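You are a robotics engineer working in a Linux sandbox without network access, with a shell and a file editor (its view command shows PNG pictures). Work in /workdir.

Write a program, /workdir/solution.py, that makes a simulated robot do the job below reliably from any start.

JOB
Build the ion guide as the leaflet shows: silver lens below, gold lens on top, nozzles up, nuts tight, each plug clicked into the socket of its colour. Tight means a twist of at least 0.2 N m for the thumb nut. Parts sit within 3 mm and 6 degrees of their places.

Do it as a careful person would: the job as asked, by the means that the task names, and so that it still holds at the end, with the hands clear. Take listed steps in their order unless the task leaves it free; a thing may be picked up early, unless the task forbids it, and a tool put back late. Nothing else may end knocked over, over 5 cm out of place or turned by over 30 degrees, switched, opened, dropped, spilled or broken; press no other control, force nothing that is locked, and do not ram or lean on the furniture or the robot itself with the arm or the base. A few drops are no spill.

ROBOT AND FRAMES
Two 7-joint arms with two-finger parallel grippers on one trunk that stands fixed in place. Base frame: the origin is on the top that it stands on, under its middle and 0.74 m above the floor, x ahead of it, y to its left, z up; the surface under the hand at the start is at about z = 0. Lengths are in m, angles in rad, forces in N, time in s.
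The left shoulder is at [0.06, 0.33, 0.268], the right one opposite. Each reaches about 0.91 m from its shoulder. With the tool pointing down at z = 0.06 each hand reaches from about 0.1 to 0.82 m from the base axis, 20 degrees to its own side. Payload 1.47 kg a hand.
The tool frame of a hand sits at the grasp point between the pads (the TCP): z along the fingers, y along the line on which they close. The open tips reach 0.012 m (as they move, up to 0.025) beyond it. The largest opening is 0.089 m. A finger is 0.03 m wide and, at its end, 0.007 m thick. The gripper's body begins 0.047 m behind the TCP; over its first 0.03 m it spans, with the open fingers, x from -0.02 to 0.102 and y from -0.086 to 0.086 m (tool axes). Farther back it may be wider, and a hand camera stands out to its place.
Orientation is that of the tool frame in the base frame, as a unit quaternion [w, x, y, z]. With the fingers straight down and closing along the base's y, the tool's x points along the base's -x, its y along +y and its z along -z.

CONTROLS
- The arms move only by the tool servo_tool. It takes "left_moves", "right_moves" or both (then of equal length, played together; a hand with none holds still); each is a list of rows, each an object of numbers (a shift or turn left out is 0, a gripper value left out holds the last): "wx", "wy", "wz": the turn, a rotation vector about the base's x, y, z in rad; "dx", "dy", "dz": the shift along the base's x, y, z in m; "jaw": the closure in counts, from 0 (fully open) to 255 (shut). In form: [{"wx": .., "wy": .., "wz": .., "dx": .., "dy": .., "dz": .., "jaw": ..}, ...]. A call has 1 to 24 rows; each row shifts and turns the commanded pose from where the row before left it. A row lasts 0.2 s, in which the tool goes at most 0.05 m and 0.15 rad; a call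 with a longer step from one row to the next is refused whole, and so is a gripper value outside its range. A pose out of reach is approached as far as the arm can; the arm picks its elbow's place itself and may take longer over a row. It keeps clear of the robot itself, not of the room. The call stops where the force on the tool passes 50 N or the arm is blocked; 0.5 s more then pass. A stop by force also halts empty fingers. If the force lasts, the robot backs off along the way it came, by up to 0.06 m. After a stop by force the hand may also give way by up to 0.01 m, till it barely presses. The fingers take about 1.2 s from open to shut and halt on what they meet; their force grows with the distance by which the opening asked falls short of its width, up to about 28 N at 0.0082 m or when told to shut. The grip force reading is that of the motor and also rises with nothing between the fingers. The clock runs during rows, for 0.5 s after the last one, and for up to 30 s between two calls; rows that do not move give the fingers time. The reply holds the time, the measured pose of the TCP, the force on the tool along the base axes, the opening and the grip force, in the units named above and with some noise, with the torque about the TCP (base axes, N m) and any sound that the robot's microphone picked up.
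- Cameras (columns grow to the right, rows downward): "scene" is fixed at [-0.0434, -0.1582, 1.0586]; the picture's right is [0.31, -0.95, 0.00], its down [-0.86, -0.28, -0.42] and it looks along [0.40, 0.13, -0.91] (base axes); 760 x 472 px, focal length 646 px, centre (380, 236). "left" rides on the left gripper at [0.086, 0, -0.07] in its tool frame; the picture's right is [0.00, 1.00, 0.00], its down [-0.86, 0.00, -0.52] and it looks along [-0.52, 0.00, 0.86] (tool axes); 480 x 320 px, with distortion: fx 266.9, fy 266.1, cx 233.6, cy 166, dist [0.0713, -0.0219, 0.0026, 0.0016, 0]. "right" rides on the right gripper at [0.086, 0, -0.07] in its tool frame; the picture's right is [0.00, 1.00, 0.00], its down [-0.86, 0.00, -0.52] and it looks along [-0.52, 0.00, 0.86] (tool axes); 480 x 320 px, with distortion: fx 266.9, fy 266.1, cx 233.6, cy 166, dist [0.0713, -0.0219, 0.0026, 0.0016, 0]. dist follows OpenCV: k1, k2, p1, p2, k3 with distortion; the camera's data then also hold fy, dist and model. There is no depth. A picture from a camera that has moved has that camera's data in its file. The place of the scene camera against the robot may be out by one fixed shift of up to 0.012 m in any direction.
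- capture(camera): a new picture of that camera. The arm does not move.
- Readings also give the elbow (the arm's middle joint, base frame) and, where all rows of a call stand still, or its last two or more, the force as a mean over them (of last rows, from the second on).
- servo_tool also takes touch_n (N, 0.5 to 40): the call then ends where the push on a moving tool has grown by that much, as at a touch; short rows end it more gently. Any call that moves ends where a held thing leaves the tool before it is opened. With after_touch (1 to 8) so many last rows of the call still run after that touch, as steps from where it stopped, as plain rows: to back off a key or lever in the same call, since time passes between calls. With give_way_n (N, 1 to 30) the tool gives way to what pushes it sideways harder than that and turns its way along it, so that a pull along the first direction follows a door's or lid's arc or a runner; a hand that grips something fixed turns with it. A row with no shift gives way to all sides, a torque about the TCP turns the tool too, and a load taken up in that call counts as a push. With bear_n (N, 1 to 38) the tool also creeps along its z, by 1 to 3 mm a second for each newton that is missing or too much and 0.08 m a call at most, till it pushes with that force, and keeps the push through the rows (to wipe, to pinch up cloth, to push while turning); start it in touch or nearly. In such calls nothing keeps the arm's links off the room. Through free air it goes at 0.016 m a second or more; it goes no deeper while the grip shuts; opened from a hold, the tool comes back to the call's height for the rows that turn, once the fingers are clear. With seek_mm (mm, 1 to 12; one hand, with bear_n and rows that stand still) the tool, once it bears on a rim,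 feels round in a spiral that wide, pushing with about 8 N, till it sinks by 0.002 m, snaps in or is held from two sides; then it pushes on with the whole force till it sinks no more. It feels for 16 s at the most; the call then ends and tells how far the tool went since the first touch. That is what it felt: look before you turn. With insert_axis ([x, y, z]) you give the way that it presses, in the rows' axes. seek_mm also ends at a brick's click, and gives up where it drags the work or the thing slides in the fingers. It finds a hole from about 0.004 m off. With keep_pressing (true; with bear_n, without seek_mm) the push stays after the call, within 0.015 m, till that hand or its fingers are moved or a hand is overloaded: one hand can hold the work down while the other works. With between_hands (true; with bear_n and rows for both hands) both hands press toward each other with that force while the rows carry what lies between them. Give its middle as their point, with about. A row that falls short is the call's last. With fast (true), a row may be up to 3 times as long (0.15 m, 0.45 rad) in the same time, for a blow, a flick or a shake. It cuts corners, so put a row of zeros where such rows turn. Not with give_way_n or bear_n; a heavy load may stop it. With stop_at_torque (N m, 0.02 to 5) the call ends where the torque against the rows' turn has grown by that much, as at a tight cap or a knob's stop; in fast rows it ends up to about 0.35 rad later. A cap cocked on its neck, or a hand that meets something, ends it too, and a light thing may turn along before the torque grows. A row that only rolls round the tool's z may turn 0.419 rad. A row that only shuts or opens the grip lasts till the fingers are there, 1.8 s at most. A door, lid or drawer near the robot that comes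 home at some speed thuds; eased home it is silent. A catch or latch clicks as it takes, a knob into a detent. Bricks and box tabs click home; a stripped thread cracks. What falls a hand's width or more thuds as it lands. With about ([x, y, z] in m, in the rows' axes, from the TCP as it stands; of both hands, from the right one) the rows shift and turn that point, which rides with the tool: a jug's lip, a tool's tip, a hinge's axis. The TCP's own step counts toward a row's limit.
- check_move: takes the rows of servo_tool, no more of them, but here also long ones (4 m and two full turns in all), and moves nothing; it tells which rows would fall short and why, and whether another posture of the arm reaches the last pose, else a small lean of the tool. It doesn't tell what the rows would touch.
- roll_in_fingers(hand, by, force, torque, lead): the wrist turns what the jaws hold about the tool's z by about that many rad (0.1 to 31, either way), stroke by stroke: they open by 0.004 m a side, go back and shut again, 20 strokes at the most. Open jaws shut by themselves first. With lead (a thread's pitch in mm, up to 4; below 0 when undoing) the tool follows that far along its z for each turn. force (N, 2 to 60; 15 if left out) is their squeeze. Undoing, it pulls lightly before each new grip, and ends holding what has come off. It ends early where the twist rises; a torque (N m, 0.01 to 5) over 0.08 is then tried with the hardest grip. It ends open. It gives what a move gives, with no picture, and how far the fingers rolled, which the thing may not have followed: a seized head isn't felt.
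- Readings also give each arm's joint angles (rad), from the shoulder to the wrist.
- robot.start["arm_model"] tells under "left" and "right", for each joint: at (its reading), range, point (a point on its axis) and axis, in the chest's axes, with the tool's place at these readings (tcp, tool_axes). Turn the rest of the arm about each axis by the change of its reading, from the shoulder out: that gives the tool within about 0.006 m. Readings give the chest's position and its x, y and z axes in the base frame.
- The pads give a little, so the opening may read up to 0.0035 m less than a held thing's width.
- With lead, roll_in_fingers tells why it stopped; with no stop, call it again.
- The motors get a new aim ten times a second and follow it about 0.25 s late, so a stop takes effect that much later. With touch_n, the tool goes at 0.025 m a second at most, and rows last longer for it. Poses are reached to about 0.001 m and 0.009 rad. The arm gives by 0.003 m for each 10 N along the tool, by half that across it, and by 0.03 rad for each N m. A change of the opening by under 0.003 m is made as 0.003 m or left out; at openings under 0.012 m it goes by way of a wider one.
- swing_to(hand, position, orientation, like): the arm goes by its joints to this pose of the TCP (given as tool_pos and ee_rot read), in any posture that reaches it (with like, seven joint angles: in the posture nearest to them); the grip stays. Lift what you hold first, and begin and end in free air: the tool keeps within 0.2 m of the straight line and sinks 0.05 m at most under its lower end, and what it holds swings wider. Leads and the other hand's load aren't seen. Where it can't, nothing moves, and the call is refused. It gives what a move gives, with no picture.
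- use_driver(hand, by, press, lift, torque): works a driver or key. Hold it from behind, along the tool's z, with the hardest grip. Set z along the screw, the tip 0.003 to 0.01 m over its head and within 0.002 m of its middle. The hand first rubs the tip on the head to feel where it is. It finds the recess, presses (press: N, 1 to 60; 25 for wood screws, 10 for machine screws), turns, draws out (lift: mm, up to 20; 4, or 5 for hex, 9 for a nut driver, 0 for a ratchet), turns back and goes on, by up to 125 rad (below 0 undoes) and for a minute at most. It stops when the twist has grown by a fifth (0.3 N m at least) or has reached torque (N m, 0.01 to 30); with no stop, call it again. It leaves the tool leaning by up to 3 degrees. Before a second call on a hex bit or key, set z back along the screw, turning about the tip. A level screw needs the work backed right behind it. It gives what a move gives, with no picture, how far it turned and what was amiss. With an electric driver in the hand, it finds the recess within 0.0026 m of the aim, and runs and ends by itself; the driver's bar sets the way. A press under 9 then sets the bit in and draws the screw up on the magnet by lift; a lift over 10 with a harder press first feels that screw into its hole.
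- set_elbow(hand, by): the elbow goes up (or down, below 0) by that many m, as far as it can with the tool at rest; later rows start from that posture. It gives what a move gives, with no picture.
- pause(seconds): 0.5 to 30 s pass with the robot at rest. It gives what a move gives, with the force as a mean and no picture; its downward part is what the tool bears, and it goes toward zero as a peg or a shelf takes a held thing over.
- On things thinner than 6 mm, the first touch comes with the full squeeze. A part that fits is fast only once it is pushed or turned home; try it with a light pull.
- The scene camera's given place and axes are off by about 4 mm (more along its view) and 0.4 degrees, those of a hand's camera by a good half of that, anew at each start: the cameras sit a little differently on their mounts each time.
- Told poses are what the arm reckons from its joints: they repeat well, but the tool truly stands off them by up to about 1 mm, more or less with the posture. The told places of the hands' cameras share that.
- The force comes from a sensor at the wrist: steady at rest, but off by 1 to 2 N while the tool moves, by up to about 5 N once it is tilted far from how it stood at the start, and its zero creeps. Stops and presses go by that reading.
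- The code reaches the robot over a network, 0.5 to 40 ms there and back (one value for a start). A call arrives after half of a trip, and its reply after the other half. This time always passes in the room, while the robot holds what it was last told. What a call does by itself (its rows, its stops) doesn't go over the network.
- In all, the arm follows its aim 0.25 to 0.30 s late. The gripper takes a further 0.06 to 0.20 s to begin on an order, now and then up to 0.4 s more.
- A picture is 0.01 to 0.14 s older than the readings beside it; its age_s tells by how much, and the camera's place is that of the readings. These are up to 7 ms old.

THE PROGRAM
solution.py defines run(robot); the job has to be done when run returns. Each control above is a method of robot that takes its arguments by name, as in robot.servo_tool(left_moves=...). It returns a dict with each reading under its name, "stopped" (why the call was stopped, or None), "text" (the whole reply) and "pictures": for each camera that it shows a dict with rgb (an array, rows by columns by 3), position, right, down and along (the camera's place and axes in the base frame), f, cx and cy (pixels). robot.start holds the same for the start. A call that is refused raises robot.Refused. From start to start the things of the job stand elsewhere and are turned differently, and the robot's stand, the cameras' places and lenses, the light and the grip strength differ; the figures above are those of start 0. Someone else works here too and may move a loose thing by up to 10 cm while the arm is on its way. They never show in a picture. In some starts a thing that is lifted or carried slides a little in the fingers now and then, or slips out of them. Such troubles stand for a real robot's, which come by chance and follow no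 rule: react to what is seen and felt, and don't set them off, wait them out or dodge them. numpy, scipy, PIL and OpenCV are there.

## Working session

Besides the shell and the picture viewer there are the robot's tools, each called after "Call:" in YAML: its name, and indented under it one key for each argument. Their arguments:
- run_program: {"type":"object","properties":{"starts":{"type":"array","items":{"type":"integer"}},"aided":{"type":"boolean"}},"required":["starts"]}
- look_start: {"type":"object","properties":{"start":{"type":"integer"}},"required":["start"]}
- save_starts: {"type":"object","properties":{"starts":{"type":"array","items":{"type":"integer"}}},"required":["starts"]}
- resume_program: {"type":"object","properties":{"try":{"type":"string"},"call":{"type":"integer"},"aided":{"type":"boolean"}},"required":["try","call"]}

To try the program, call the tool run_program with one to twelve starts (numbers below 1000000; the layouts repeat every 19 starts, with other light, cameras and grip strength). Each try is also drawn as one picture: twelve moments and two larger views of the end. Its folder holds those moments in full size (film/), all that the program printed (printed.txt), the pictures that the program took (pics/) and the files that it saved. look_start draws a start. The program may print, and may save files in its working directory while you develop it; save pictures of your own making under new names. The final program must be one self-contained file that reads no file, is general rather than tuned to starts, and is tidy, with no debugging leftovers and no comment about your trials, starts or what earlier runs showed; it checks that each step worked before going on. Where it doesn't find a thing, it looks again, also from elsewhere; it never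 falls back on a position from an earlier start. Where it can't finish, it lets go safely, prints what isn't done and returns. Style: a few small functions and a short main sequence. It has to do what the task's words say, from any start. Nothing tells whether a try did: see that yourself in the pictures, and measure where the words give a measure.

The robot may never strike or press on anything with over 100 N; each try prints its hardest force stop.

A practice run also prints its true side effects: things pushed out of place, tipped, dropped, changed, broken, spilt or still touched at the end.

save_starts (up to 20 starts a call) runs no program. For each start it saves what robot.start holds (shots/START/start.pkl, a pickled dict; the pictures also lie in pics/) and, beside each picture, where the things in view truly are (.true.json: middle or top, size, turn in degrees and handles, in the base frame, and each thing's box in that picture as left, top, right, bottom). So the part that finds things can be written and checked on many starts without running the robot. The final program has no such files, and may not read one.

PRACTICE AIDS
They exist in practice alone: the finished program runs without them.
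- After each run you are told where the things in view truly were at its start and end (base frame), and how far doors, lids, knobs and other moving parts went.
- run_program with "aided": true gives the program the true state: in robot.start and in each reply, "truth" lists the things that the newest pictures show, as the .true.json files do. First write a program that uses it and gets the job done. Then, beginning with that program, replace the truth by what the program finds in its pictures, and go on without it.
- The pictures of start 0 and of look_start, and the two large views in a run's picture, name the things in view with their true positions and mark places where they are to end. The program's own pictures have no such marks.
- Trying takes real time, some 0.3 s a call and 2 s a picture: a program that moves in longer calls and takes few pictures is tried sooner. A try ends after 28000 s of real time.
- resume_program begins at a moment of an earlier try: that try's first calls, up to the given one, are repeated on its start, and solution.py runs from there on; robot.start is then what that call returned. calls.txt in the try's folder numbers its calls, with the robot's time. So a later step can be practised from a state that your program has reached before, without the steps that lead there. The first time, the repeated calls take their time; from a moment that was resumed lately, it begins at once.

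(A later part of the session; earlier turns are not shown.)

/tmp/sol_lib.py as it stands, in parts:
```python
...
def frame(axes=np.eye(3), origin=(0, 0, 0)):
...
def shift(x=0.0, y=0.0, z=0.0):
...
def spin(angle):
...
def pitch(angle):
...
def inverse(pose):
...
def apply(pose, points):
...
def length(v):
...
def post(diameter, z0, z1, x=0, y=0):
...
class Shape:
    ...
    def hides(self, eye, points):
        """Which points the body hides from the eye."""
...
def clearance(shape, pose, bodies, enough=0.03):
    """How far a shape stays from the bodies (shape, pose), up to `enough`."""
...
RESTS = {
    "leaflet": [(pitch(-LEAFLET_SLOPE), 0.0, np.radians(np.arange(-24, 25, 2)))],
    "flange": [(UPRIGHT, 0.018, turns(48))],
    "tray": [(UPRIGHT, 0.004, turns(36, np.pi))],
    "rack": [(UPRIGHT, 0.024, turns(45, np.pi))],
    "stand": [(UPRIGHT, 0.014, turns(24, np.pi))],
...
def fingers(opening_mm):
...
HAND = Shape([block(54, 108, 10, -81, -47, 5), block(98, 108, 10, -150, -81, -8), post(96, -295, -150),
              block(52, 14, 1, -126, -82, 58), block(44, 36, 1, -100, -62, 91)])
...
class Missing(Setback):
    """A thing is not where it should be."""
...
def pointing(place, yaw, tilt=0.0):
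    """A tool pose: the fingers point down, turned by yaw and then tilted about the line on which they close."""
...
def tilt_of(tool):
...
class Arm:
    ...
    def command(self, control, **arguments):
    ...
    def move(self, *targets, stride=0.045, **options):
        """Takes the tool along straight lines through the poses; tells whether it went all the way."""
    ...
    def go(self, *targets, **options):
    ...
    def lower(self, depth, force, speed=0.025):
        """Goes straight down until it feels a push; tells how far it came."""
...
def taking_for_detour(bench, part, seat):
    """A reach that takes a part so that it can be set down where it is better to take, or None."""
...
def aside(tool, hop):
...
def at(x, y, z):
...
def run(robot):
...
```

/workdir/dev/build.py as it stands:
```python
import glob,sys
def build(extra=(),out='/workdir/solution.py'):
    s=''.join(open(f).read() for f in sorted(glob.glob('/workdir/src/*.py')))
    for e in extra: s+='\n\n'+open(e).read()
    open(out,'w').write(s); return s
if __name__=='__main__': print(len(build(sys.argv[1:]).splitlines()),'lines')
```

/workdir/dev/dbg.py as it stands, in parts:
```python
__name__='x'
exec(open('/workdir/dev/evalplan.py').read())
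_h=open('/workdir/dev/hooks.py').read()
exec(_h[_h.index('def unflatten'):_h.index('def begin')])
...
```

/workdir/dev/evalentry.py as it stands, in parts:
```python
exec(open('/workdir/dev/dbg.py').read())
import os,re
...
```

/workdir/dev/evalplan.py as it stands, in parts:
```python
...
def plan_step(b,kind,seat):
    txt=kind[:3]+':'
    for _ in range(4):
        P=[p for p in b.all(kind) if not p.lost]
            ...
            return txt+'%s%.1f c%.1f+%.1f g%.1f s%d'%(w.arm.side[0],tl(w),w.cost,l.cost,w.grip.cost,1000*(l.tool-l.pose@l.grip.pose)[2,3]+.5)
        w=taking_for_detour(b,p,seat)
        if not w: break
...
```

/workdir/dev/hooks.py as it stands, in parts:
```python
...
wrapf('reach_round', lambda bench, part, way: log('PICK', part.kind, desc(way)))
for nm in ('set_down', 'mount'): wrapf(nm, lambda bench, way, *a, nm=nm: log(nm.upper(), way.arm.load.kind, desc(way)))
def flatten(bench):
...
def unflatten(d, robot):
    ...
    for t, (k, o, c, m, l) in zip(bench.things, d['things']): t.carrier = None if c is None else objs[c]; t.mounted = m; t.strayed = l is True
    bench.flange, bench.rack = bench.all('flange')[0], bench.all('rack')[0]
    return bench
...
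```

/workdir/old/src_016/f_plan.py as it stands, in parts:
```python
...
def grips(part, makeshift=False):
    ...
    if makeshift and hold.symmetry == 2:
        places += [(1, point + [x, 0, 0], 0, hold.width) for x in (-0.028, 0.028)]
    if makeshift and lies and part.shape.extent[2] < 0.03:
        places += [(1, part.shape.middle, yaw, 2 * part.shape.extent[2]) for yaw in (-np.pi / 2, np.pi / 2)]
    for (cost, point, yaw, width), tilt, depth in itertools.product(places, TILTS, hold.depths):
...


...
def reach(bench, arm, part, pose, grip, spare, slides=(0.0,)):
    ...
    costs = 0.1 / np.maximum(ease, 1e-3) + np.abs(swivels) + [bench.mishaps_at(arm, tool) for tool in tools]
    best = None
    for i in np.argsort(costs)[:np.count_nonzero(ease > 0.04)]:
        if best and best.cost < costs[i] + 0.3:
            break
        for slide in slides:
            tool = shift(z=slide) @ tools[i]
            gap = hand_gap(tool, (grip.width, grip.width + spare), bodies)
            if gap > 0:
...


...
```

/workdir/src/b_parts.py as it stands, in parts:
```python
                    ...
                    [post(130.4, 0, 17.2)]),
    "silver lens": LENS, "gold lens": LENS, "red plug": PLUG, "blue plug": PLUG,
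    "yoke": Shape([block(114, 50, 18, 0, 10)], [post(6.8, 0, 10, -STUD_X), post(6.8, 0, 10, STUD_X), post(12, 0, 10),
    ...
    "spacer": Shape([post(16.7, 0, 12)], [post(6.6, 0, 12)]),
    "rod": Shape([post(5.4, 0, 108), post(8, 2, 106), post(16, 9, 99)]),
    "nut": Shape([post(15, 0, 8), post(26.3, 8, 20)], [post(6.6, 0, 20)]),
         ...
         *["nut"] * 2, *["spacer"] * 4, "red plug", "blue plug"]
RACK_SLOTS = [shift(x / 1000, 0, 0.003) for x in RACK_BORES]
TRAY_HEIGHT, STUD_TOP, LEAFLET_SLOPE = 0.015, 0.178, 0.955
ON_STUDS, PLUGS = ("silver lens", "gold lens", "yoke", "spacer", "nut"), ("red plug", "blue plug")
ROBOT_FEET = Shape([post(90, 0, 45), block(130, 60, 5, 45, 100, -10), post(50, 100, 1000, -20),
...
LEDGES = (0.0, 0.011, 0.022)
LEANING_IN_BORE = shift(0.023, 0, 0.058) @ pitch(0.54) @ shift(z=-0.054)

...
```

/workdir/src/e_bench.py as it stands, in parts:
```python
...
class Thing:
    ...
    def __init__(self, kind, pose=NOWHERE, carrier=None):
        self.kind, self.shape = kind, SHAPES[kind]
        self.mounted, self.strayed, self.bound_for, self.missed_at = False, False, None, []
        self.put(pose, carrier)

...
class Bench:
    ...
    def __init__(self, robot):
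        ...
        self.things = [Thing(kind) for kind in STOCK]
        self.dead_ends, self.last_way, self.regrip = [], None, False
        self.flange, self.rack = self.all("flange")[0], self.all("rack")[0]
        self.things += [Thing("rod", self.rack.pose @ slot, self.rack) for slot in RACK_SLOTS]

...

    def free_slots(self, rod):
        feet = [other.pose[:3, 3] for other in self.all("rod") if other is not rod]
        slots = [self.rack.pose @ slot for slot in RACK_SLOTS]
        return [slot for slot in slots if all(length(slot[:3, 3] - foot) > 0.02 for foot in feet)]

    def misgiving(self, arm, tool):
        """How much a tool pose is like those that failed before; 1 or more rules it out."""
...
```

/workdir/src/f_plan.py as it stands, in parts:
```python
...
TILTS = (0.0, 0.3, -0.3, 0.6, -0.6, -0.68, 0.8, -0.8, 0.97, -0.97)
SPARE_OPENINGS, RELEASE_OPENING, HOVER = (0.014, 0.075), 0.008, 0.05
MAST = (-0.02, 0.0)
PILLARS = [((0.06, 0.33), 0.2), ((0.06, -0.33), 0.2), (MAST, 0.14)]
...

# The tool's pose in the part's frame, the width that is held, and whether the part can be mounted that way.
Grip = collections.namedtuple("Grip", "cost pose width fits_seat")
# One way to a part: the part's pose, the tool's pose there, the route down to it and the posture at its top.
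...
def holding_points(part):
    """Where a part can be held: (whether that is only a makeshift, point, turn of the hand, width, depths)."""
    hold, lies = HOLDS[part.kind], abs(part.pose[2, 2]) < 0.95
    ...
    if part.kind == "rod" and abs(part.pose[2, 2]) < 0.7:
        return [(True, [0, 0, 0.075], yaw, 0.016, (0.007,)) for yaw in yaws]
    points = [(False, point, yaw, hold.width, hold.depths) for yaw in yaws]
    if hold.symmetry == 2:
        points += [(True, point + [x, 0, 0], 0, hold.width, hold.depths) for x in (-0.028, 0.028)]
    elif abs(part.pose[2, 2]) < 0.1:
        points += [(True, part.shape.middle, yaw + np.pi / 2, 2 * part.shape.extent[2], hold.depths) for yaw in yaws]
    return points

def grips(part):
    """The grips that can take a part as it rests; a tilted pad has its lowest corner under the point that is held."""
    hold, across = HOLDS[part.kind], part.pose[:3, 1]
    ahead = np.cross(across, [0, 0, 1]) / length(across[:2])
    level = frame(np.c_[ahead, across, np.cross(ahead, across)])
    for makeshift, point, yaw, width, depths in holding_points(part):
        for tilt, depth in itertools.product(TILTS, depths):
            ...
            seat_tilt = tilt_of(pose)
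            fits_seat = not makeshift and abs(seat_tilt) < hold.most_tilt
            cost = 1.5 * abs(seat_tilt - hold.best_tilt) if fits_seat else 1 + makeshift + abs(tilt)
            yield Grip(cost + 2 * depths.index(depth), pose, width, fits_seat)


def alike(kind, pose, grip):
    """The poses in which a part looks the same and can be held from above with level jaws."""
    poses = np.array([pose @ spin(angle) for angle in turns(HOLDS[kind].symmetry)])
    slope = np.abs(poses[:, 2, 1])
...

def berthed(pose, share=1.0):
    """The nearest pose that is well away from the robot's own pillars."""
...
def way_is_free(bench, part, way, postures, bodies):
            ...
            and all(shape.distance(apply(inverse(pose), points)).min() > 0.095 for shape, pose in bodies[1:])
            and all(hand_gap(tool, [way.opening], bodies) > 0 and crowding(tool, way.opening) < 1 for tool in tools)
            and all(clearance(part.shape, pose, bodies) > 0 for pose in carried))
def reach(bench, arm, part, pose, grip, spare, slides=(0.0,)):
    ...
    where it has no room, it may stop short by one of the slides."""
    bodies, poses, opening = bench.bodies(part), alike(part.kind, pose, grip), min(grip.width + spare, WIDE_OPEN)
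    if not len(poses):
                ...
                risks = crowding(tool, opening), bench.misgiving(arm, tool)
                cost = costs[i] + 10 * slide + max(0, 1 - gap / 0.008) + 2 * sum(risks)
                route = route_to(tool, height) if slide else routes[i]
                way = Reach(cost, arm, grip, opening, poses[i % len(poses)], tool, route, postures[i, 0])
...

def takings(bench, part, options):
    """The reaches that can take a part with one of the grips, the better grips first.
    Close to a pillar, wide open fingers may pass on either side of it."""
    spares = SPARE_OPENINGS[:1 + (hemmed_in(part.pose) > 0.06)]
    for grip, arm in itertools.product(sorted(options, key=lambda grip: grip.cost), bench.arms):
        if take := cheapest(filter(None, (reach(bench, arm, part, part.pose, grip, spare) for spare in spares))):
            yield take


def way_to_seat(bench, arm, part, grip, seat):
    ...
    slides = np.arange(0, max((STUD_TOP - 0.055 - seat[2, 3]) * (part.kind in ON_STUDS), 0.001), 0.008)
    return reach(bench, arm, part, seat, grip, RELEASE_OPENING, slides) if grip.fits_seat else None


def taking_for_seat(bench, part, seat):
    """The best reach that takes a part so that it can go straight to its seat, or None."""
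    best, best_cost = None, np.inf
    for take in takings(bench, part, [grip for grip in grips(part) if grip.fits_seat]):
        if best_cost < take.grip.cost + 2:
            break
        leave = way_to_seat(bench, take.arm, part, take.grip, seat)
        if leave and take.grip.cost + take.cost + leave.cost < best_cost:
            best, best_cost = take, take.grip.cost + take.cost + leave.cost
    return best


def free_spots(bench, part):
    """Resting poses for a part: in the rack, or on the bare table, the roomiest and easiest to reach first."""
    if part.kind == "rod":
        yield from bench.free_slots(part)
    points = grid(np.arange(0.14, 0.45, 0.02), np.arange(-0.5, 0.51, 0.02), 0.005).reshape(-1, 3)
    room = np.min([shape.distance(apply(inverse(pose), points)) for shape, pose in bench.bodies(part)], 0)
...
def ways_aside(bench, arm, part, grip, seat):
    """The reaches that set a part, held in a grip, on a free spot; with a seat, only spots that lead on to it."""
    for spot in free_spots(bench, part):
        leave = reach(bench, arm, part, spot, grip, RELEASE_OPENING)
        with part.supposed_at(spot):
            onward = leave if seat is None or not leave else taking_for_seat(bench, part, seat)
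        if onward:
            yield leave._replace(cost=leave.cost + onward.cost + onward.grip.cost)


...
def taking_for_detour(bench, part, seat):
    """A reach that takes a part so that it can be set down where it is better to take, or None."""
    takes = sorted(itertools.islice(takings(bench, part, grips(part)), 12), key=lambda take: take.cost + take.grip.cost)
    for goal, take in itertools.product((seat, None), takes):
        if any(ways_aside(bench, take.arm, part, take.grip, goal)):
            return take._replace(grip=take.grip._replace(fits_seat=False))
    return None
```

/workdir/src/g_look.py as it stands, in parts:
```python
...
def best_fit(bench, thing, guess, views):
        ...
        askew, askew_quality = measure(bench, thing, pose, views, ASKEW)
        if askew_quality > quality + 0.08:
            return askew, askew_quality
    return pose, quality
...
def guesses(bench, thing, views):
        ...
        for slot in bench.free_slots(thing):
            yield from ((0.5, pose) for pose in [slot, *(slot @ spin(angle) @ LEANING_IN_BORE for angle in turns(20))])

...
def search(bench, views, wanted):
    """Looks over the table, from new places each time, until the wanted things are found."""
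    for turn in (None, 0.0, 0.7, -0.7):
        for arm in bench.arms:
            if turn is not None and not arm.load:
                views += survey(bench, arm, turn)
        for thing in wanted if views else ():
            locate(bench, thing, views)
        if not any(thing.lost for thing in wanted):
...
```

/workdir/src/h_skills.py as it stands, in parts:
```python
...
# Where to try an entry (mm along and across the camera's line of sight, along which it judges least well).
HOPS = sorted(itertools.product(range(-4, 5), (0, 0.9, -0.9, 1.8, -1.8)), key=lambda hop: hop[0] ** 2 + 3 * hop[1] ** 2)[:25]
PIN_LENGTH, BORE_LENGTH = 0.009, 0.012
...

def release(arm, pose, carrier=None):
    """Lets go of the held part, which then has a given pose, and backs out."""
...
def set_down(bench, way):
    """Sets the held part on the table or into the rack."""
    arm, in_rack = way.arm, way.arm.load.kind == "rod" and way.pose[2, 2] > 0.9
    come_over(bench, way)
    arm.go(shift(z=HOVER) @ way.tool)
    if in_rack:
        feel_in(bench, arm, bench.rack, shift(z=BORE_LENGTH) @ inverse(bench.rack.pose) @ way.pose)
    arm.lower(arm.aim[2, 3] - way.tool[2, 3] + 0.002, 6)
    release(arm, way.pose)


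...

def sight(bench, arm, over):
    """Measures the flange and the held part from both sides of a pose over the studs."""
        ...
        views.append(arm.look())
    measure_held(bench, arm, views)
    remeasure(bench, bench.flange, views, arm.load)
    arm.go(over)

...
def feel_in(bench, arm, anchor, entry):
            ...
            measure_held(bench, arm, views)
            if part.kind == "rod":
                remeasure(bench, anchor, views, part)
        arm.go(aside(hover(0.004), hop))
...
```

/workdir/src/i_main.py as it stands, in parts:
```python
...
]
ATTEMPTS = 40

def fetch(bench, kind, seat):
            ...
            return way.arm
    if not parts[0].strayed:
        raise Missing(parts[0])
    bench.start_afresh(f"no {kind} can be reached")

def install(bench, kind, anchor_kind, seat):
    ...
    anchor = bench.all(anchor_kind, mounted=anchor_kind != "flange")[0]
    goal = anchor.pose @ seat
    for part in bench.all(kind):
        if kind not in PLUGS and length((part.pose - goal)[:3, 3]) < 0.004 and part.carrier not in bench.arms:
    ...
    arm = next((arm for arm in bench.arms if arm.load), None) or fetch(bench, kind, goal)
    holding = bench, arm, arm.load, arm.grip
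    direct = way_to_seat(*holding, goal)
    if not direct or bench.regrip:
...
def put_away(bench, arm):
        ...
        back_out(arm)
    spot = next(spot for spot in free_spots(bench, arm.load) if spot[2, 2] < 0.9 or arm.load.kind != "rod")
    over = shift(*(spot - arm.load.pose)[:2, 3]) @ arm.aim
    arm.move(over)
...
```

View /tmp/a.png

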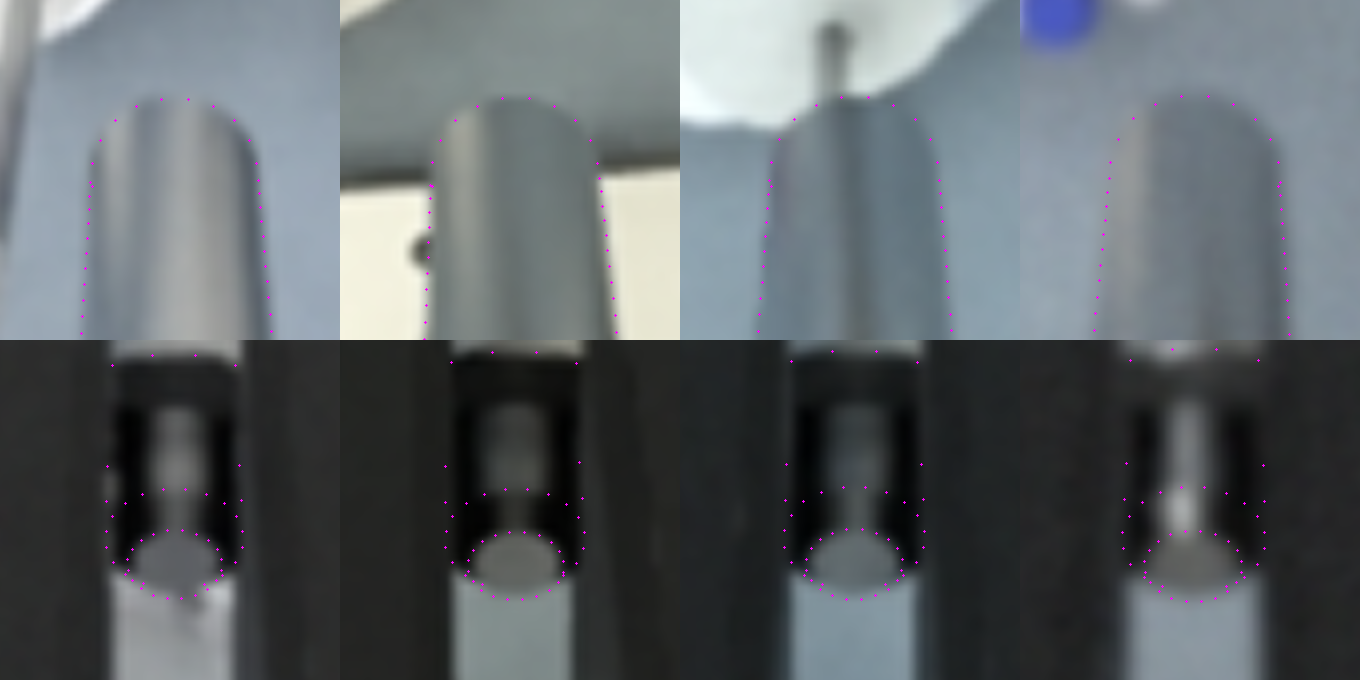

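```bash
cd /workdir && cp -r src old/src_026b 2>/dev/null; cat dev/sub.py; cat > /tmp/e.py <<'EOF'
exec(open('/workdir/dev/sub.py').read())
sub('src/b_parts.py',
 ('post(8, 2, 106), post(16, 9, 99)])','post(8, 2, 106), post(16, 11, 99)])'),
 ('RACK_SLOTS = [shift(x / 1000, 0, 0.003) for x in RACK_BORES]\n',
  'RACK_SLOTS = [shift(x / 1000, 0, 0.003) for x in RACK_BORES]\nSTAND_SLOTS = [shift(x, 0, 0.005) for x in (-0.025, 0.025)]\n'),
 ('LEANING_IN_BORE = shift(0.023, 0, 0.058) @ pitch(0.54) @ shift(z=-0.054)',
  'LEANING_IN_BORE = [spin(turn) @ shift(-0.006, 0, 0.014) @ pitch(lean) for lean in (0.54, 0.79) for turn in turns(20)]'))
sub('src/e_bench.py',
 ('''        self.mounted, self.strayed, self.bound_for, self.missed_at = False, False, None, []
''','''        self.mounted, self.strayed, self.bound_for, self.missed_at, self.detours = False, False, None, [], 0
'''),
 ('''        self.dead_ends, self.last_way, self.regrip = [], None, False
        self.flange, self.rack = self.all("flange")[0], self.all("rack")[0]
''','''        self.dead_ends, self.seat_ways, self.last_way, self.regrip = [], {}, None, False
        self.flange, self.rack, self.stand = (self.all(kind)[0] for kind in ("flange", "rack", "stand"))
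        self.survey_turns = itertools.cycle((0.0, 0.7, -0.7))
'''),
 ('''    def free_slots(self, rod):
        feet = [other.pose[:3, 3] for other in self.all("rod") if other is not rod]
        slots = [self.rack.pose @ slot for slot in RACK_SLOTS]
        return''','''    def free_slots(self, part):
        """The free poses in which a rod can stand in the rack, or a plug in its stand."""
        holder, slots = (self.rack, RACK_SLOTS) if part.kind == "rod" else (self.stand, STAND_SLOTS)
        feet = [other.pose[:3, 3] for other in self.things if other not in (part, holder)]
        slots = [holder.pose @ slot for slot in slots]
        return'''))
sub('src/f_plan.py',
 ('''SPARE_OPENINGS, RELEASE_OPENING, HOVER = (0.014, 0.075), 0.008, 0.05
''','''SPARE_OPENINGS, RELEASE_OPENING, HOVER, SHOVE = (0.014, 0.075), 0.008, 0.05, 0.08
'''),
 ('''# The tool's pose in the part's frame, the width that is held, and whether the part can be mounted that way.
Grip = collections.namedtuple("Grip", "cost pose width fits_seat")''',
  '''# The tool's pose in the part's frame, the width that is held, whether the part can be mounted that way,
# and the number of turns about the part's axis that serve as well.
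Grip = collections.namedtuple("Grip", "cost pose width fits_seat symmetry")'''),
 ('''def grips(part):
    """The grips that can take a part as it rests; a tilted pad has its lowest corner under the point that is held."""
    hold, across = HOLDS[part.kind], part.pose[:3, 1]
    ahead = np.cross(across, [0, 0, 1]) / length(across[:2])
    level = frame(np.c_[ahead, across, np.cross(ahead, across)])
''','''def level_axes(pose):
    """Axes that share a pose's y and have z up: along its own z if that is nearly upright."""
    up = pose[:3, 2] * np.sign(pose[2, 2]) if abs(pose[2, 2]) > 0.9 else [0, 0, 1]
    ahead = np.cross(pose[:3, 1], up)
    ahead /= length(ahead)
    return frame(np.c_[ahead, pose[:3, 1], np.cross(ahead, pose[:3, 1])])


def grips(part):
    """The grips that can take a part as it rests; a tilted pad has its lowest corner under the point that is held."""
    hold, level = HOLDS[part.kind], level_axes(part.pose)
'''),
 ('''pose, width, fits_seat)

''','''pose, width, fits_seat, hold.symmetry)


def pushes(part, heading):
    """The grips that put the shut fingers behind a part, with their flat side toward a heading."""
    behind = shift(*apply(part.pose, part.shape.middle)) @ spin(heading - np.pi / 2)
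    _, back, bottom = apply(inverse(behind) @ part.pose, part.shape.skin).min(0)
    for yaw, tilt in itertools.product((0, np.pi), TILTS[:5]):
        tool = (behind @ pointing([0, back - 0.02, bottom + 0.002], yaw, tilt)
                @ shift(0.015 * np.sign(tilt), 0, -fingertip(SPARE_OPENINGS[0])))
        yield Grip(abs(tilt), inverse(part.pose) @ tool, 0.0, False, 1)

'''),
 ('''def alike(kind, pose, grip):''','''def alike(pose, grip):'''),
 ('turns(HOLDS[kind].symmetry)])','turns(grip.symmetry)])'),
 ('alike(part.kind, pose, grip), min','alike(pose, grip), min'),
 ('''def berthed(pose''','''def is_hidden(point, eye, bodies):
    return any(shape.hides(apply(inverse(pose), eye), apply(inverse(pose), [point]))[0] for shape, pose in bodies)


def berthed(pose'''),
 ('''                cost = costs[i] + 10 * slide + max(0, 1 - gap / 0.008) + 2 * sum(risks)
''','''                hidden = is_hidden(apply(pose, part.shape.middle), (tool @ arm.mount)[:3, 3], bodies)
                cost = costs[i] + 10 * slide + max(0, 1 - gap / 0.008) + 2 * sum(risks) + hidden
'''),
 ('''    return reach(bench, arm, part, seat, grip, RELEASE_OPENING, slides) if grip.fits_seat else None
''','''    key = arm, part, *grip.pose.round(3).flat
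    if grip.fits_seat and key not in bench.seat_ways:
        bench.seat_ways[key] = reach(bench, arm, part, seat, grip, RELEASE_OPENING, slides)
    return bench.seat_ways[key] if grip.fits_seat else None
'''),
 ('''def takings(bench, part, options):
    """The reaches that can take a part with one of the grips, the better grips first.
    Close to a pillar, wide open fingers may pass on either side of it."""
    spares = SPARE_OPENINGS[:1 + (hemmed_in(part.pose) > 0.06)]
    for grip, arm in itertools.product(sorted(options, key=lambda grip: grip.cost), bench.arms):
        if take := cheapest(filter(None, (reach(bench, arm, part, part.pose, grip, spare) for spare in spares))):
            yield take
''','''def takings(bench, part, options, seat=None):
    """The reaches that can take a part with one of the grips, the better grips first; with a seat, only those
    that lead on to it. Close to a pillar, wide open fingers may pass on either side of it."""
    spares = SPARE_OPENINGS[:1 + (hemmed_in(part.pose) > 0.06)]
    for grip, arm in itertools.product(sorted(options, key=lambda grip: grip.cost), bench.arms):
        leave = None if seat is None else way_to_seat(bench, arm, part, grip, seat)
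        if seat is None or leave:
            if take := cheapest(filter(None, (reach(bench, arm, part, part.pose, grip, spare) for spare in spares))):
                yield take._replace(cost=take.cost + grip.cost + (leave.cost if leave else 0))
'''),
 ('''    best, best_cost = None, np.inf
    for take in takings(bench, part, [grip for grip in grips(part) if grip.fits_seat]):
        if best_cost < take.grip.cost + 2:
            break
        leave = way_to_seat(bench, take.arm, part, take.grip, seat)
        if leave and take.grip.cost + take.cost + leave.cost < best_cost:
            best, best_cost = take, take.grip.cost + take.cost + leave.cost
    return best
''','''    best = None
    for take in takings(bench, part, grips(part), seat):
        if best and best.cost < take.grip.cost + 2:
            break
        best = cheapest(filter(None, (best, take)))
    return best
'''),
 ('''    """Resting poses for a part: in the rack, or on the bare table, the roomiest and easiest to reach first."""
    if part.kind == "rod":
        yield from bench.free_slots(part)
''','''    """Resting poses for a part on the bare table, the roomiest and easiest to reach first."""
'''),
 ('''    for spot in free_spots(bench, part):
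        leave =''','''    slots, spots = bench.free_slots(part) if part.kind in ("rod", *PLUGS) else [], list(free_spots(bench, part))
    for spot in slots + spots if part.kind == "rod" else spots + slots:
        leave ='''),
 ('''leave.cost + onward.cost + onward.grip.cost)''','''leave.cost + onward.cost)'''),
 ('''    takes = sorted(itertools.islice(takings(bench, part, grips(part)), 12), key=lambda take: take.cost + take.grip.cost)
    for goal, take in itertools.product((seat, None), takes):
        if any(ways_aside(bench, take.arm, part, take.grip, goal)):
            return take._replace(grip=take.grip._replace(fits_seat=False))
    return None
''','''    takes = sorted(itertools.islice(takings(bench, part, grips(part)), 12), key=lambda take: take.cost)
    for goal, take in itertools.product((seat, None)[:1 + (part.detours < 3)], takes):
        if any(ways_aside(bench, take.arm, part, take.grip, goal)):
            return take._replace(grip=take.grip._replace(fits_seat=False))
    return None


def shovings(bench, part):
    """The reaches from which a part that can't be taken can be pushed to where it can, each with its push."""
    bodies, across = bench.bodies(part), part.pose[:2, 1]
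    for heading in np.arctan2(across[1], across[0]) + turns(4):
        path = [shift(run * np.cos(heading), run * np.sin(heading)) for run in np.linspace(0, SHOVE, 5)[1:]]
        with part.supposed_at(path[-1] @ part.pose):
            onward = next(takings(bench, part, grips(part)), None)
        if not onward or any(clearance(part.shape, step @ part.pose, bodies) < 0 for step in path):
            continue
        for grip, arm in itertools.product(pushes(part, heading), bench.arms):
            way = reach(bench, arm, part, part.pose, grip, SPARE_OPENINGS[0])
            if way and all(hand_fits(step @ way.tool, way.opening, bodies) for step in path):
                yield way._replace(cost=way.cost + grip.cost + onward.cost), path[-1]
'''),
 ('''all(hand_gap(tool, [way.opening], bodies) > 0 and crowding(tool, way.opening) < 1 for tool in tools)''',
  '''all(hand_fits(tool, way.opening, bodies) for tool in tools)'''),
 ('''def is_hidden(''','''def hand_fits(tool, opening, bodies):
    return hand_gap(tool, [opening], bodies) > 0 and crowding(tool, opening) < 1


def is_hidden('''))
sub('src/g_look.py',
 ('''yield from ((0.5, pose) for pose in [slot, *(slot @ spin(angle) @ LEANING_IN_BORE for angle in turns(20))])''',
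  '''yield from ((0.5, slot @ lean) for lean in [UPRIGHT, *LEANING_IN_BORE])'''),
 ('''        if askew_quality > quality + 0.08:
            return askew, askew_quality''','''        if askew_quality > quality + 0.08:
            return shift(z=max(-apply(askew, thing.shape.skin)[:, 2].min(), 0)) @ askew, askew_quality'''),
 ('''    for turn in (None, 0.0, 0.7, -0.7):
        for arm in bench.arms:
            if turn is not None and not arm.load:
                views += survey(bench, arm, turn)
        for thing in wanted if views else ():
            locate(bench, thing, views)''','''    for attempt in range(3):
        if attempt or not views:
            turn = next(bench.survey_turns)
            views += [view for arm in bench.arms if not arm.load for view in survey(bench, arm, turn)]
        for thing in wanted:
            locate(bench, thing, views)'''))
sub('src/h_skills.py',
 ('''def release(arm''','''def shove(bench, part, way, push):
    """Pushes a part over the table with the side of a finger."""
    arm = way.arm
    reach_round(bench, part, way)
    start, part.detours = arm.aim, part.detours + 1
    arm.move(push @ start, touch_n=10)
    arm.move(start)
    raise Missing(part)


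def release(arm'''),
 ('''    """Sets the held part on the table or into the rack."""
    arm, in_rack = way.arm, way.arm.load.kind == "rod" and way.pose[2, 2] > 0.9
    come_over(bench, way)
    arm.go(shift(z=HOVER) @ way.tool)
    if in_rack:
        feel_in(bench, arm, bench.rack, shift(z=BORE_LENGTH) @ inverse(bench.rack.pose) @ way.pose)
    arm.lower(arm.aim[2, 3] - way.tool[2, 3] + 0.002, 6)
    release(arm, way.pose)
''','''    """Sets the held part on the table, into the rack or into the stand."""
    arm, part = way.arm, way.arm.load
    come_over(bench, way)
    arm.go(shift(z=HOVER) @ way.tool)
    if part.kind in ("rod", *PLUGS) and way.pose[2, 2] > 0.9:
        holder, depth = (bench.rack, BORE_LENGTH) if part.kind == "rod" else (bench.stand, PIN_LENGTH)
        slot = inverse(holder.pose) @ way.pose
        steady(bench, arm, [arm.look()], holder)
        feel_in(bench, arm, holder, shift(z=depth) @ slot)
        lead_down(arm, (holder.pose @ slot @ inverse(part.offset))[2, 3])
        release(arm, holder.pose @ slot)
    else:
        arm.lower(HOVER + 0.002, 6)
        release(arm, way.pose)
    part.detours += 1
'''),
 ('''def sight(bench''','''def steady(bench, arm, views, anchor):
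    """Measures the held part, for good, and the thing that is to take it."""
    measure_held(bench, arm, views)
    arm.as_taken = arm.load.offset
    remeasure(bench, anchor, views, arm.load)


def sight(bench'''),
 ('''    measure_held(bench, arm, views)
    remeasure(bench, bench.flange, views, arm.load)
    arm.go(over)''','''    steady(bench, arm, views, bench.flange)
    arm.go(over)'''),
 ('''            if part.kind == "rod":
                remeasure''','''            if anchor is not bench.flange:
                remeasure'''),
 ('range(-4, 5)','range(4, -5, -1)'))
sub('src/i_main.py',
 ('ATTEMPTS = 40','ATTEMPTS = 24'),
 ('''    if not parts[0].strayed:
        raise Missing(parts[0])
''','''    part = min(parts, key=lambda part: len(part.missed_at))
    if part.strayed and part.detours < 6:
        if choice := min(shovings(bench, part), key=lambda choice: choice[0].cost, default=None):
            shove(bench, part, *choice)
    if len(part.missed_at) < 3:
        raise Missing(part)
'''),
 ('''    goal = anchor.pose @ seat
''','''    goal, bench.seat_ways = anchor.pose @ seat, {}
'''),
 ('''    holding = bench, arm, arm.load, arm.grip
''','''    holding, bench.seat_ways = (bench, arm, arm.load, arm.grip), {}
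'''),
 ('''    spot = next(spot for spot in free_spots(bench, arm.load) if spot[2, 2] < 0.9 or arm.load.kind != "rod")
    over = shift(*(spot - arm.load.pose)[:2, 3]) @ arm.aim''','''    over = shift(*(next(free_spots(bench, arm.load)) - arm.load.pose)[:2, 3]) @ arm.aim'''))
sub('dev/hooks.py',("bench.flange, bench.rack = bench.all('flange')[0], bench.all('rack')[0]","bench.flange, bench.rack, bench.stand = (bench.all(k)[0] for k in ('flange', 'rack', 'stand')); bench.seat_ways = {}; bench.survey_turns = itertools.cycle((0.0, 0.7, -0.7))"),
 ("for nm in ('set_down', 'mount')","wrapf('shove', lambda bench, part, way, push: log('SHOVE', part.kind, np.round(push[:2, 3], 3)))\nfor nm in ('set_down', 'mount')"))
sub('dev/evalplan.py',("    txt=kind[:3]+':'\n","    txt=kind[:3]+':'; b.seat_ways={}\n"))
EOF
python /tmp/e.py && cat > /tmp/t.py <<'EOF'
exec(open('/workdir/dev/dbg.py').read())
t0=time.time()
b=state('026_start71',0)
print(plan_step(b,'red plug',b.flange.pose@STEPS[0][2]),time.time()-t0); t0=time.time()
print(plan_step(b,'blue plug',b.flange.pose@STEPS[1][2]),time.time()-t0); t0=time.time()
b=state('026_start67',10); p=b.all('yoke')[0]
for w,push in sorted(shovings(b,p),key=lambda c:c[0].cost)[:5]: print(desc(w),push[:2,3],crowding(w.tool,w.opening))
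print(time.time()-t0)
b=state('026_start70',2);p=b.all('silver lens')[0]
p.put(np.array([[-0.947,-0.2725,0.1699,0.2178],[0.2593,-0.961,-0.0959,0.0943],[0.1895,-0.0468,0.9808,0.1666],[0,0,0,1]]))
print(desc(taking_for_seat(b,p,b.flange.pose@STEPS[2][2])))
EOF
python /tmp/t.py
```

```text
def sub(p,*pairs):
    p='/workdir/'+p; s=open(p).read()
    for a,b in pairs:
        assert s.count(a)==1,(p,a,s.count(a))
        s=s.replace(a,b)
    open(p,'w').write(s)
red:via(l0.8 c4.3 g2.8 to [ 0.13 -0.1 ] z0.0)via(l-0.0 c2.0 g1.0 to [ 0.17 -0.04] z0.0)via(r1.0 c1.9 g0.0 to [ 0.31 -0.24] z0.0)via(r1.0 c1.6 g0.0 to [ 0.31 -0.24] z0.0)FAIL at [ 0.309 -0.242] 207.14745140075684
blu:r0.8 c3.9+1.9 g0.3 s0 1.4331748485565186
left c5.4 w14 tilt -0.60 seat-tilt -0.60 fits False at [0.203 0.356 0.031] J[ 0.2 -0.6 -0.   2.4 -0.2  1.9 -0.3] [-0.0317 -0.0734] 0.0
left c6.3 w14 tilt -0.60 seat-tilt -0.60 fits False at [0.142 0.215 0.031] J[ 0.6 -0.6  0.   2.4  0.1  1.9  0.2] [0.0317 0.0734] 0.3199690339970567
right c6.5 w14 tilt -0.60 seat-tilt -0.60 fits False at [0.142 0.215 0.031] J[1.1 0.2 0.  1.7 0.6 1.3 1.3] [0.0317 0.0734] 0.3199690339970567
left c6.7 w14 tilt 0.60 seat-tilt 0.60 fits False at [0.203 0.356 0.031] J[-0.4 -0.5  0.5  2.3 -0.1  1.8  2.6] [-0.0317 -0.0734] 0.42147874471551694
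right c6.7 w14 tilt 0.60 seat-tilt 0.60 fits False at [0.142 0.215 0.031] J[ 1.3  0.2 -0.2  1.8  0.7  1.3 -1.9] [0.0317 0.0734] 0.4397136707881324
10.600306272506714
right c3.8 w64 tilt -0.19 seat-tilt 0.00 fits True at [0.221 0.093 0.185] J[ 1.  -0.1  0.1  2.   0.2  1.2  1.3]
```

```bash
cd /workdir && cat > /tmp/t.py <<'EOF'
exec(open('/workdir/dev/dbg.py').read())
b=state('026_start71',0); p=b.all('red plug')[0]; seat=b.flange.pose@STEPS[0][2]
p.put(shift(.31,-.24)@RESTS['red plug'][0][0])
S=b.free_slots(p); print([s[:3,3] for s in S])
for g in grips(p):
    if g.fits_seat or abs(tilt_of(g.pose))<1.1:
        poses=alike(S[0],g)
        print(np.round(tilt_of(g.pose),2),len(poses),len(poses) and max(hand_gap(q@g.pose,(.014,.022),b.bodies(p)) for q in poses),len(poses) and [apply(poses[0]@g.pose,s.skin)[:,2].min() for s in (HAND,fingers(14))],[desc(reach(b,a,p,S[0],g,.008)) for a in b.arms])
with p.supposed_at(S[0]):
    for g in grips(p): print(np.round(tilt_of(g.pose),2),[desc(way_to_seat(b,a,p,g,seat)) for a in b.arms])
import cProfile
b=state('026_start71',0); p=b.all('red plug')[0]
cProfile.run('taking_for_detour(b,p,seat)','/tmp/prof')
import pstats; pstats.Stats('/tmp/prof').sort_stats('cumtime').print_stats(14)
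EOF
python /tmp/t.py | cut -c1-260
```

```text
[array([ 0.2448, -0.19  ,  0.005 ]), array([ 0.2448, -0.14  ,  0.005 ])]
0.97 24 -0.0074190375126851945 [np.float64(0.02831590659847813), np.float64(0.0031459868282254187)] [None, None]
0.89 24 -0.007304492070933172 [np.float64(0.03795244394379963), np.float64(0.003978943359234457)] [None, None]
0.77 24 -0.0060872163227202476 [np.float64(0.05281454285039911), np.float64(0.0060675197896637376)] [None, None]
0.6 24 -0.002673591033616734 [np.float64(0.06541463152711023), np.float64(0.0100098518718372)] [None, None]
-0.97 24 -1.0 [np.float64(-0.028629140055709892), np.float64(0.0031459868282254187)] [None, None]
-0.77 24 -1.0 [np.float64(0.00017869205747089723), np.float64(0.0060675197896637376)] [None, None]
-0.6 24 -0.002673591033616741 [np.float64(0.02635006104953798), np.float64(0.0100098518718372)] [None, None]
0.79 0 0 0 [None, None]
1.09 0 0 0 [None, None]
0.49 0 0 0 [None, None]
0.19 0 0 0 [None, None]
0.11 0 0 0 [None, None]
-0.01 0 0 0 [None, None]
-0.18 0 0 0 [None, None]
-0.95 0 0 0 [None, None]
-0.65 0 0 0 [None, None]
-0.45 0 0 0 [None, None]
-0.28 0 0 0 [None, None]
-0.0 [None, None]
0.3 ['left c1.1 w22 tilt 0.30 seat-tilt 0.30 fits True at [0.325 0.082 0.063] J[ 0.6 -0.2  0.3  2.  -0.1  1.5  2.4]', 'right c1.5 w22 tilt 0.30 seat-tilt 0.30 fits True at [0.324 0.081 0.063] J[ 1.   0.1 -0.2  1.7  0.3  1.5 -2. ]']
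-0.3 ['left c1.0 w22 tilt -0.30 seat-tilt -0.30 fits True at [0.324 0.082 0.063] J[ 0.8 -0.2 -0.   2.  -0.1  1.6 -0.3]', 'right c1.3 w22 tilt -0.30 seat-tilt -0.30 fits True at [0.324 0.082 0.063] J[ 0.8 -0.1  0.1  2.   0.3  1.1  1.9]']
0.6 ['left c1.4 w22 tilt 0.60 seat-tilt 0.60 fits True at [0.328 0.081 0.064] J[ 0.9  0.  -0.3  1.8  0.3  1.8 -2.7]', 'right c1.4 w22 tilt 0.60 seat-tilt 0.60 fits True at [0.327 0.08  0.064] J[ 1.   0.2 -0.3  1.6  0.6  1.7 -2.2]']
-0.6 ['left c1.3 w22 tilt -0.60 seat-tilt -0.60 fits True at [0.327 0.08  0.064] J[0.6 0.1 0.  1.7 0.2 1.9 0.3]', 'right c1.4 w22 tilt -0.60 seat-tilt -0.60 fits True at [0.327 0.08  0.064] J[0.7 0.2 0.  1.6 0.5 1.6 1. ]']
-0.68 ['left c1.2 w22 tilt -0.68 seat-tilt -0.68 fits True at [0.329 0.079 0.064] J[0.6 0.2 0.  1.6 0.2 2.  0.3]', 'right c1.3 w22 tilt -0.68 seat-tilt -0.68 fits True at [0.329 0.079 0.064] J[0.7 0.3 0.  1.6 0.6 1.7 1. ]']
0.8 ['left c2.0 w22 tilt 0.80 seat-tilt 0.80 fits True at [0.332 0.079 0.063] J[-0.3  0.5  1.1  1.6  0.   2.1 -2.5]', 'right c1.2 w22 tilt 0.80 seat-tilt 0.80 fits True at [0.332 0.079 0.063] J[ 0.9  0.3 -0.3  1.5  0.7  1.8 -2.2]']
-0.8 [None, None]
0.97 [None, None]
-0.97 [None, None]
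Sun Dec 27 19:10:06 2026    /tmp/prof

         45755247 function calls (45728490 primitive calls) in 78.314 seconds

   Ordered by: cumulative time
   List reduced from 251 to 14 due to restriction <14>

   ncalls  tottime  percall  cumtime  percall filename:lineno(function)
        1    0.000    0.000   78.321   78.321 {built-in method builtins.exec}
        1    0.000    0.000   78.321   78.321 <string>:1(<module>)
        1    0.000    0.000   78.321   78.321 /tmp/sol_lib.py:1006(taking_for_detour)
     1862    0.170    0.000   76.098    0.041 /tmp/sol_lib.py:915(reach)
   487/68    0.005    0.000   74.421    1.094 {built-in method builtins.any}
       14    0.015    0.001   74.256    5.304 /tmp/sol_lib.py:991(ways_aside)
     1838    0.076    0.000   56.102    0.031 /tmp/sol_lib.py:605(follow)
     9190    7.409    0.001   55.856    0.006 /tmp/sol_lib.py:577(solve)
      308    0.043    0.000   46.691    0.152 /tmp/sol_lib.py:946(takings)
13315/11180    0.031    0.000   44.617    0.004 {built-in method builtins.min}
      295    0.002    0.000   42.629    0.145 /tmp/sol_lib.py:966(taking_for_seat)
     1250    0.008    0.000   41.848    0.033 /tmp/sol_lib.py:1002(cheapest)
     2500    0.015    0.000   41.829    0.017 /tmp/sol_lib.py:953(<genexpr>)
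    73456   13.805    0.000   27.814    0.000 /tmp/sol_lib.py:565(forward)
```

```bash
cd /workdir && cat > /tmp/e.py <<'EOF'
exec(open('/workdir/dev/sub.py').read())
sub('src/e_bench.py',('self.dead_ends, self.seat_ways,','self.dead_ends, self.plans,'),
 ('''    def misgiving(''','''    def recall(self, owner, pose, plan):
        """Works out a plan that depends on a pose only once, until the plans are cleared."""
        key = owner, *pose.round(3).flat
        if key not in self.plans:
            self.plans[key] = plan()
        return self.plans[key]

    def misgiving('''))
sub('src/f_plan.py',
 ('''    key = arm, part, *grip.pose.round(3).flat
    if grip.fits_seat and key not in bench.seat_ways:
        bench.seat_ways[key] = reach(bench, arm, part, seat, grip, RELEASE_OPENING, slides)
    return bench.seat_ways[key] if grip.fits_seat else None
''','''    plan = functools.partial(reach, bench, arm, part, seat, grip, RELEASE_OPENING, slides)
    return bench.recall((arm, part), grip.pose, plan) if grip.fits_seat else None
'''),
 ('''        leave = reach(bench, arm, part, spot, grip, RELEASE_OPENING)
        with part.supposed_at(spot):
            onward = leave if seat is None or not leave else taking_for_seat(bench, part, seat)
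        if onward:
            yield leave._replace(cost=leave.cost + onward.cost)
''','''        with part.supposed_at(spot):
            onward = None if seat is None else bench.recall(part, spot, lambda: taking_for_seat(bench, part, seat))
        if (seat is None or onward) and (leave := reach(bench, arm, part, spot, grip, RELEASE_OPENING)):
            yield leave._replace(cost=leave.cost + (onward.cost if onward else 0))
'''),
 ('''    """Where a part can be held: (whether that is only a makeshift, point, turn of the hand, width, depths)."""''',
  '''    """Where a part can be held: (drawback, point, turn of the hand, width, depths).
    A drawback of 1 is a makeshift, which serves only to set the part down elsewhere."""'''),
 ('[(True, [0, 0, 0.075], yaw','[(1, [0, 0, 0.075], yaw'),
 ('''    points = [(False, point, yaw, hold.width, hold.depths) for yaw in yaws]
''','''    points = [(0, point, yaw, hold.width, hold.depths) for yaw in yaws]
    if part.kind in PLUGS and lies:
        points += [(0.5, point + [0, 0, 0.006], yaw, hold.width, hold.depths) for yaw in yaws]
'''),
 ('[(True, point + [x','[(1, point + [x'),('[(True, part.shape.middle','[(1, part.shape.middle'),
 ('for makeshift, point,','for drawback, point,'),
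 ('fits_seat = not makeshift and','fits_seat = drawback < 1 and'),
 ('''if fits_seat else 1 + makeshift + abs(tilt)
            yield Grip(cost + 2 *''','''if fits_seat else 1 + abs(tilt)
            yield Grip(cost + drawback + 2 *'''))
for f in ('src/i_main.py','dev/hooks.py','dev/evalplan.py'):
    s=open('/workdir/'+f).read(); open('/workdir/'+f,'w').write(s.replace('seat_ways','plans'))
EOF
python /tmp/e.py && cat > /tmp/t.py <<'EOF'
exec(open('/workdir/dev/dbg.py').read())
t0=time.time()
b=state('026_start71',0)
print(plan_step(b,'red plug',b.flange.pose@STEPS[0][2]),time.time()-t0); t0=time.time()
b=state('026_start71',0); p=b.all('red plug')[0]; seat=b.flange.pose@STEPS[0][2]
p.put(shift(.31,-.24)@RESTS['red plug'][0][0])
S=b.free_slots(p); print([s[:3,3] for s in S])
for g in grips(p):
    if g.fits_seat and tilt_of(g.pose)<0:
        poses=alike(S[0],g)
        print(np.round(tilt_of(g.pose),2),g.cost,len(poses) and max(hand_gap(q@g.pose,(.014,.022),b.bodies(p)) for q in poses),[desc(reach(b,a,p,S[0],g,.008)) for a in b.arms],[desc(way_to_seat(b,a,p,g,seat)) for a in b.arms])
EOF
python /tmp/t.py
```

```text
red:via(l0.8 c4.3 g2.8 to [ 0.43 -0.36] z0.0)r0.8 c3.8+2.1 g0.8 s0 23.38279438018799
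[array([ 0.2448, -0.19  ,  0.005 ]), array([ 0.2448, -0.14  ,  0.005 ])]
-0.77 0.25619449019234514 -1.0 [None, None] [None, None]
-0.6 0.0011944901923452433 -0.002673591033616741 [None, None] [None, None]
-0.77 0.7561944901923452 -0.0025012012804149896 [None, None] ['left c1.7 w22 tilt -0.77 seat-tilt -0.77 fits True at [0.305 0.071 0.054] J[ 1.3 -0.4 -0.   2.4 -0.8  1.4 -1.2]', 'right c2.1 w22 tilt -0.77 seat-tilt -0.77 fits True at [0.303 0.076 0.054] J[ 1.4 -0.3 -0.1  2.3 -0.9  0.9 -1.5]']
-0.6 0.5011944901923453 0.0014678185882647681 ['left c2.4 w22 tilt -0.60 seat-tilt -0.60 fits True at [ 0.227 -0.18   0.045] J[ 1.5 -0.1 -0.1  2.1 -0.6  0.8 -1.9]', 'right c1.5 w22 tilt -0.60 seat-tilt -0.60 fits True at [ 0.265 -0.195  0.045] J[ 0.2 -0.4  0.   2.2  0.3  1.8  0.5]'] [None, None]
```

```bash
cd /workdir && cat > dev/x_seek.py <<'EOF'
STEPS = STEPS[:2] + [("yoke", "flange", at(0, 0, 18)), ("yoke", "flange", at(0, 0, 28))]
def tighten(bench): return True
_tfs = taking_for_seat
def taking_for_seat(bench, part, seat):
    if part.kind == 'blue plug' and part.pose[2, 2] < 0.9 and part.detours < 3: return None
    return _tfs(bench, part, seat)
_wts = way_to_seat
_feel = feel_in
def feel_in(bench, arm, anchor, entry):
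    part = arm.load
    if part.kind not in PLUGS or anchor is not bench.flange: return _feel(bench, arm, anchor, entry)
    hover = lambda h: shift(z=h) @ anchor.pose @ entry @ inverse(part.offset)
    arm.go(hover(0.008)); measure_held(bench, arm, [arm.look()])
    a = 1000 * anchor.pose[0, 3] + len(part.kind)
    arm.go(aside(hover(0.004), (1.3 * np.cos(a), 1.3 * np.sin(a))))
    if arm.lower(0.010, 6, speed=0.01) > 0.008: return
    p0 = arm.pose
    r = arm.command("servo_tool", **{arm.side + "_moves": [{}] * 2}, bear_n=28, seek_mm=3, insert_axis=[0, 0, -1])
    log('SEEK', np.round((arm.pose - p0)[:3, 3] * 1000, 1), arm.sounds[-1], '|', r['text'][:420].replace('\n', ' '))
    arm.aim = arm.pose
    v = [arm.look()]; measure_held(bench, arm, v); remeasure(bench, bench.flange, v, part)
_click = click_in
def click_in(arm, bottom):
    if not any("snap" in s for s in arm.sounds): _click(arm, bottom)
EOF
python dev/build.py dev/hooks.py dev/x_seek.py
```

```text
1690 lines
```

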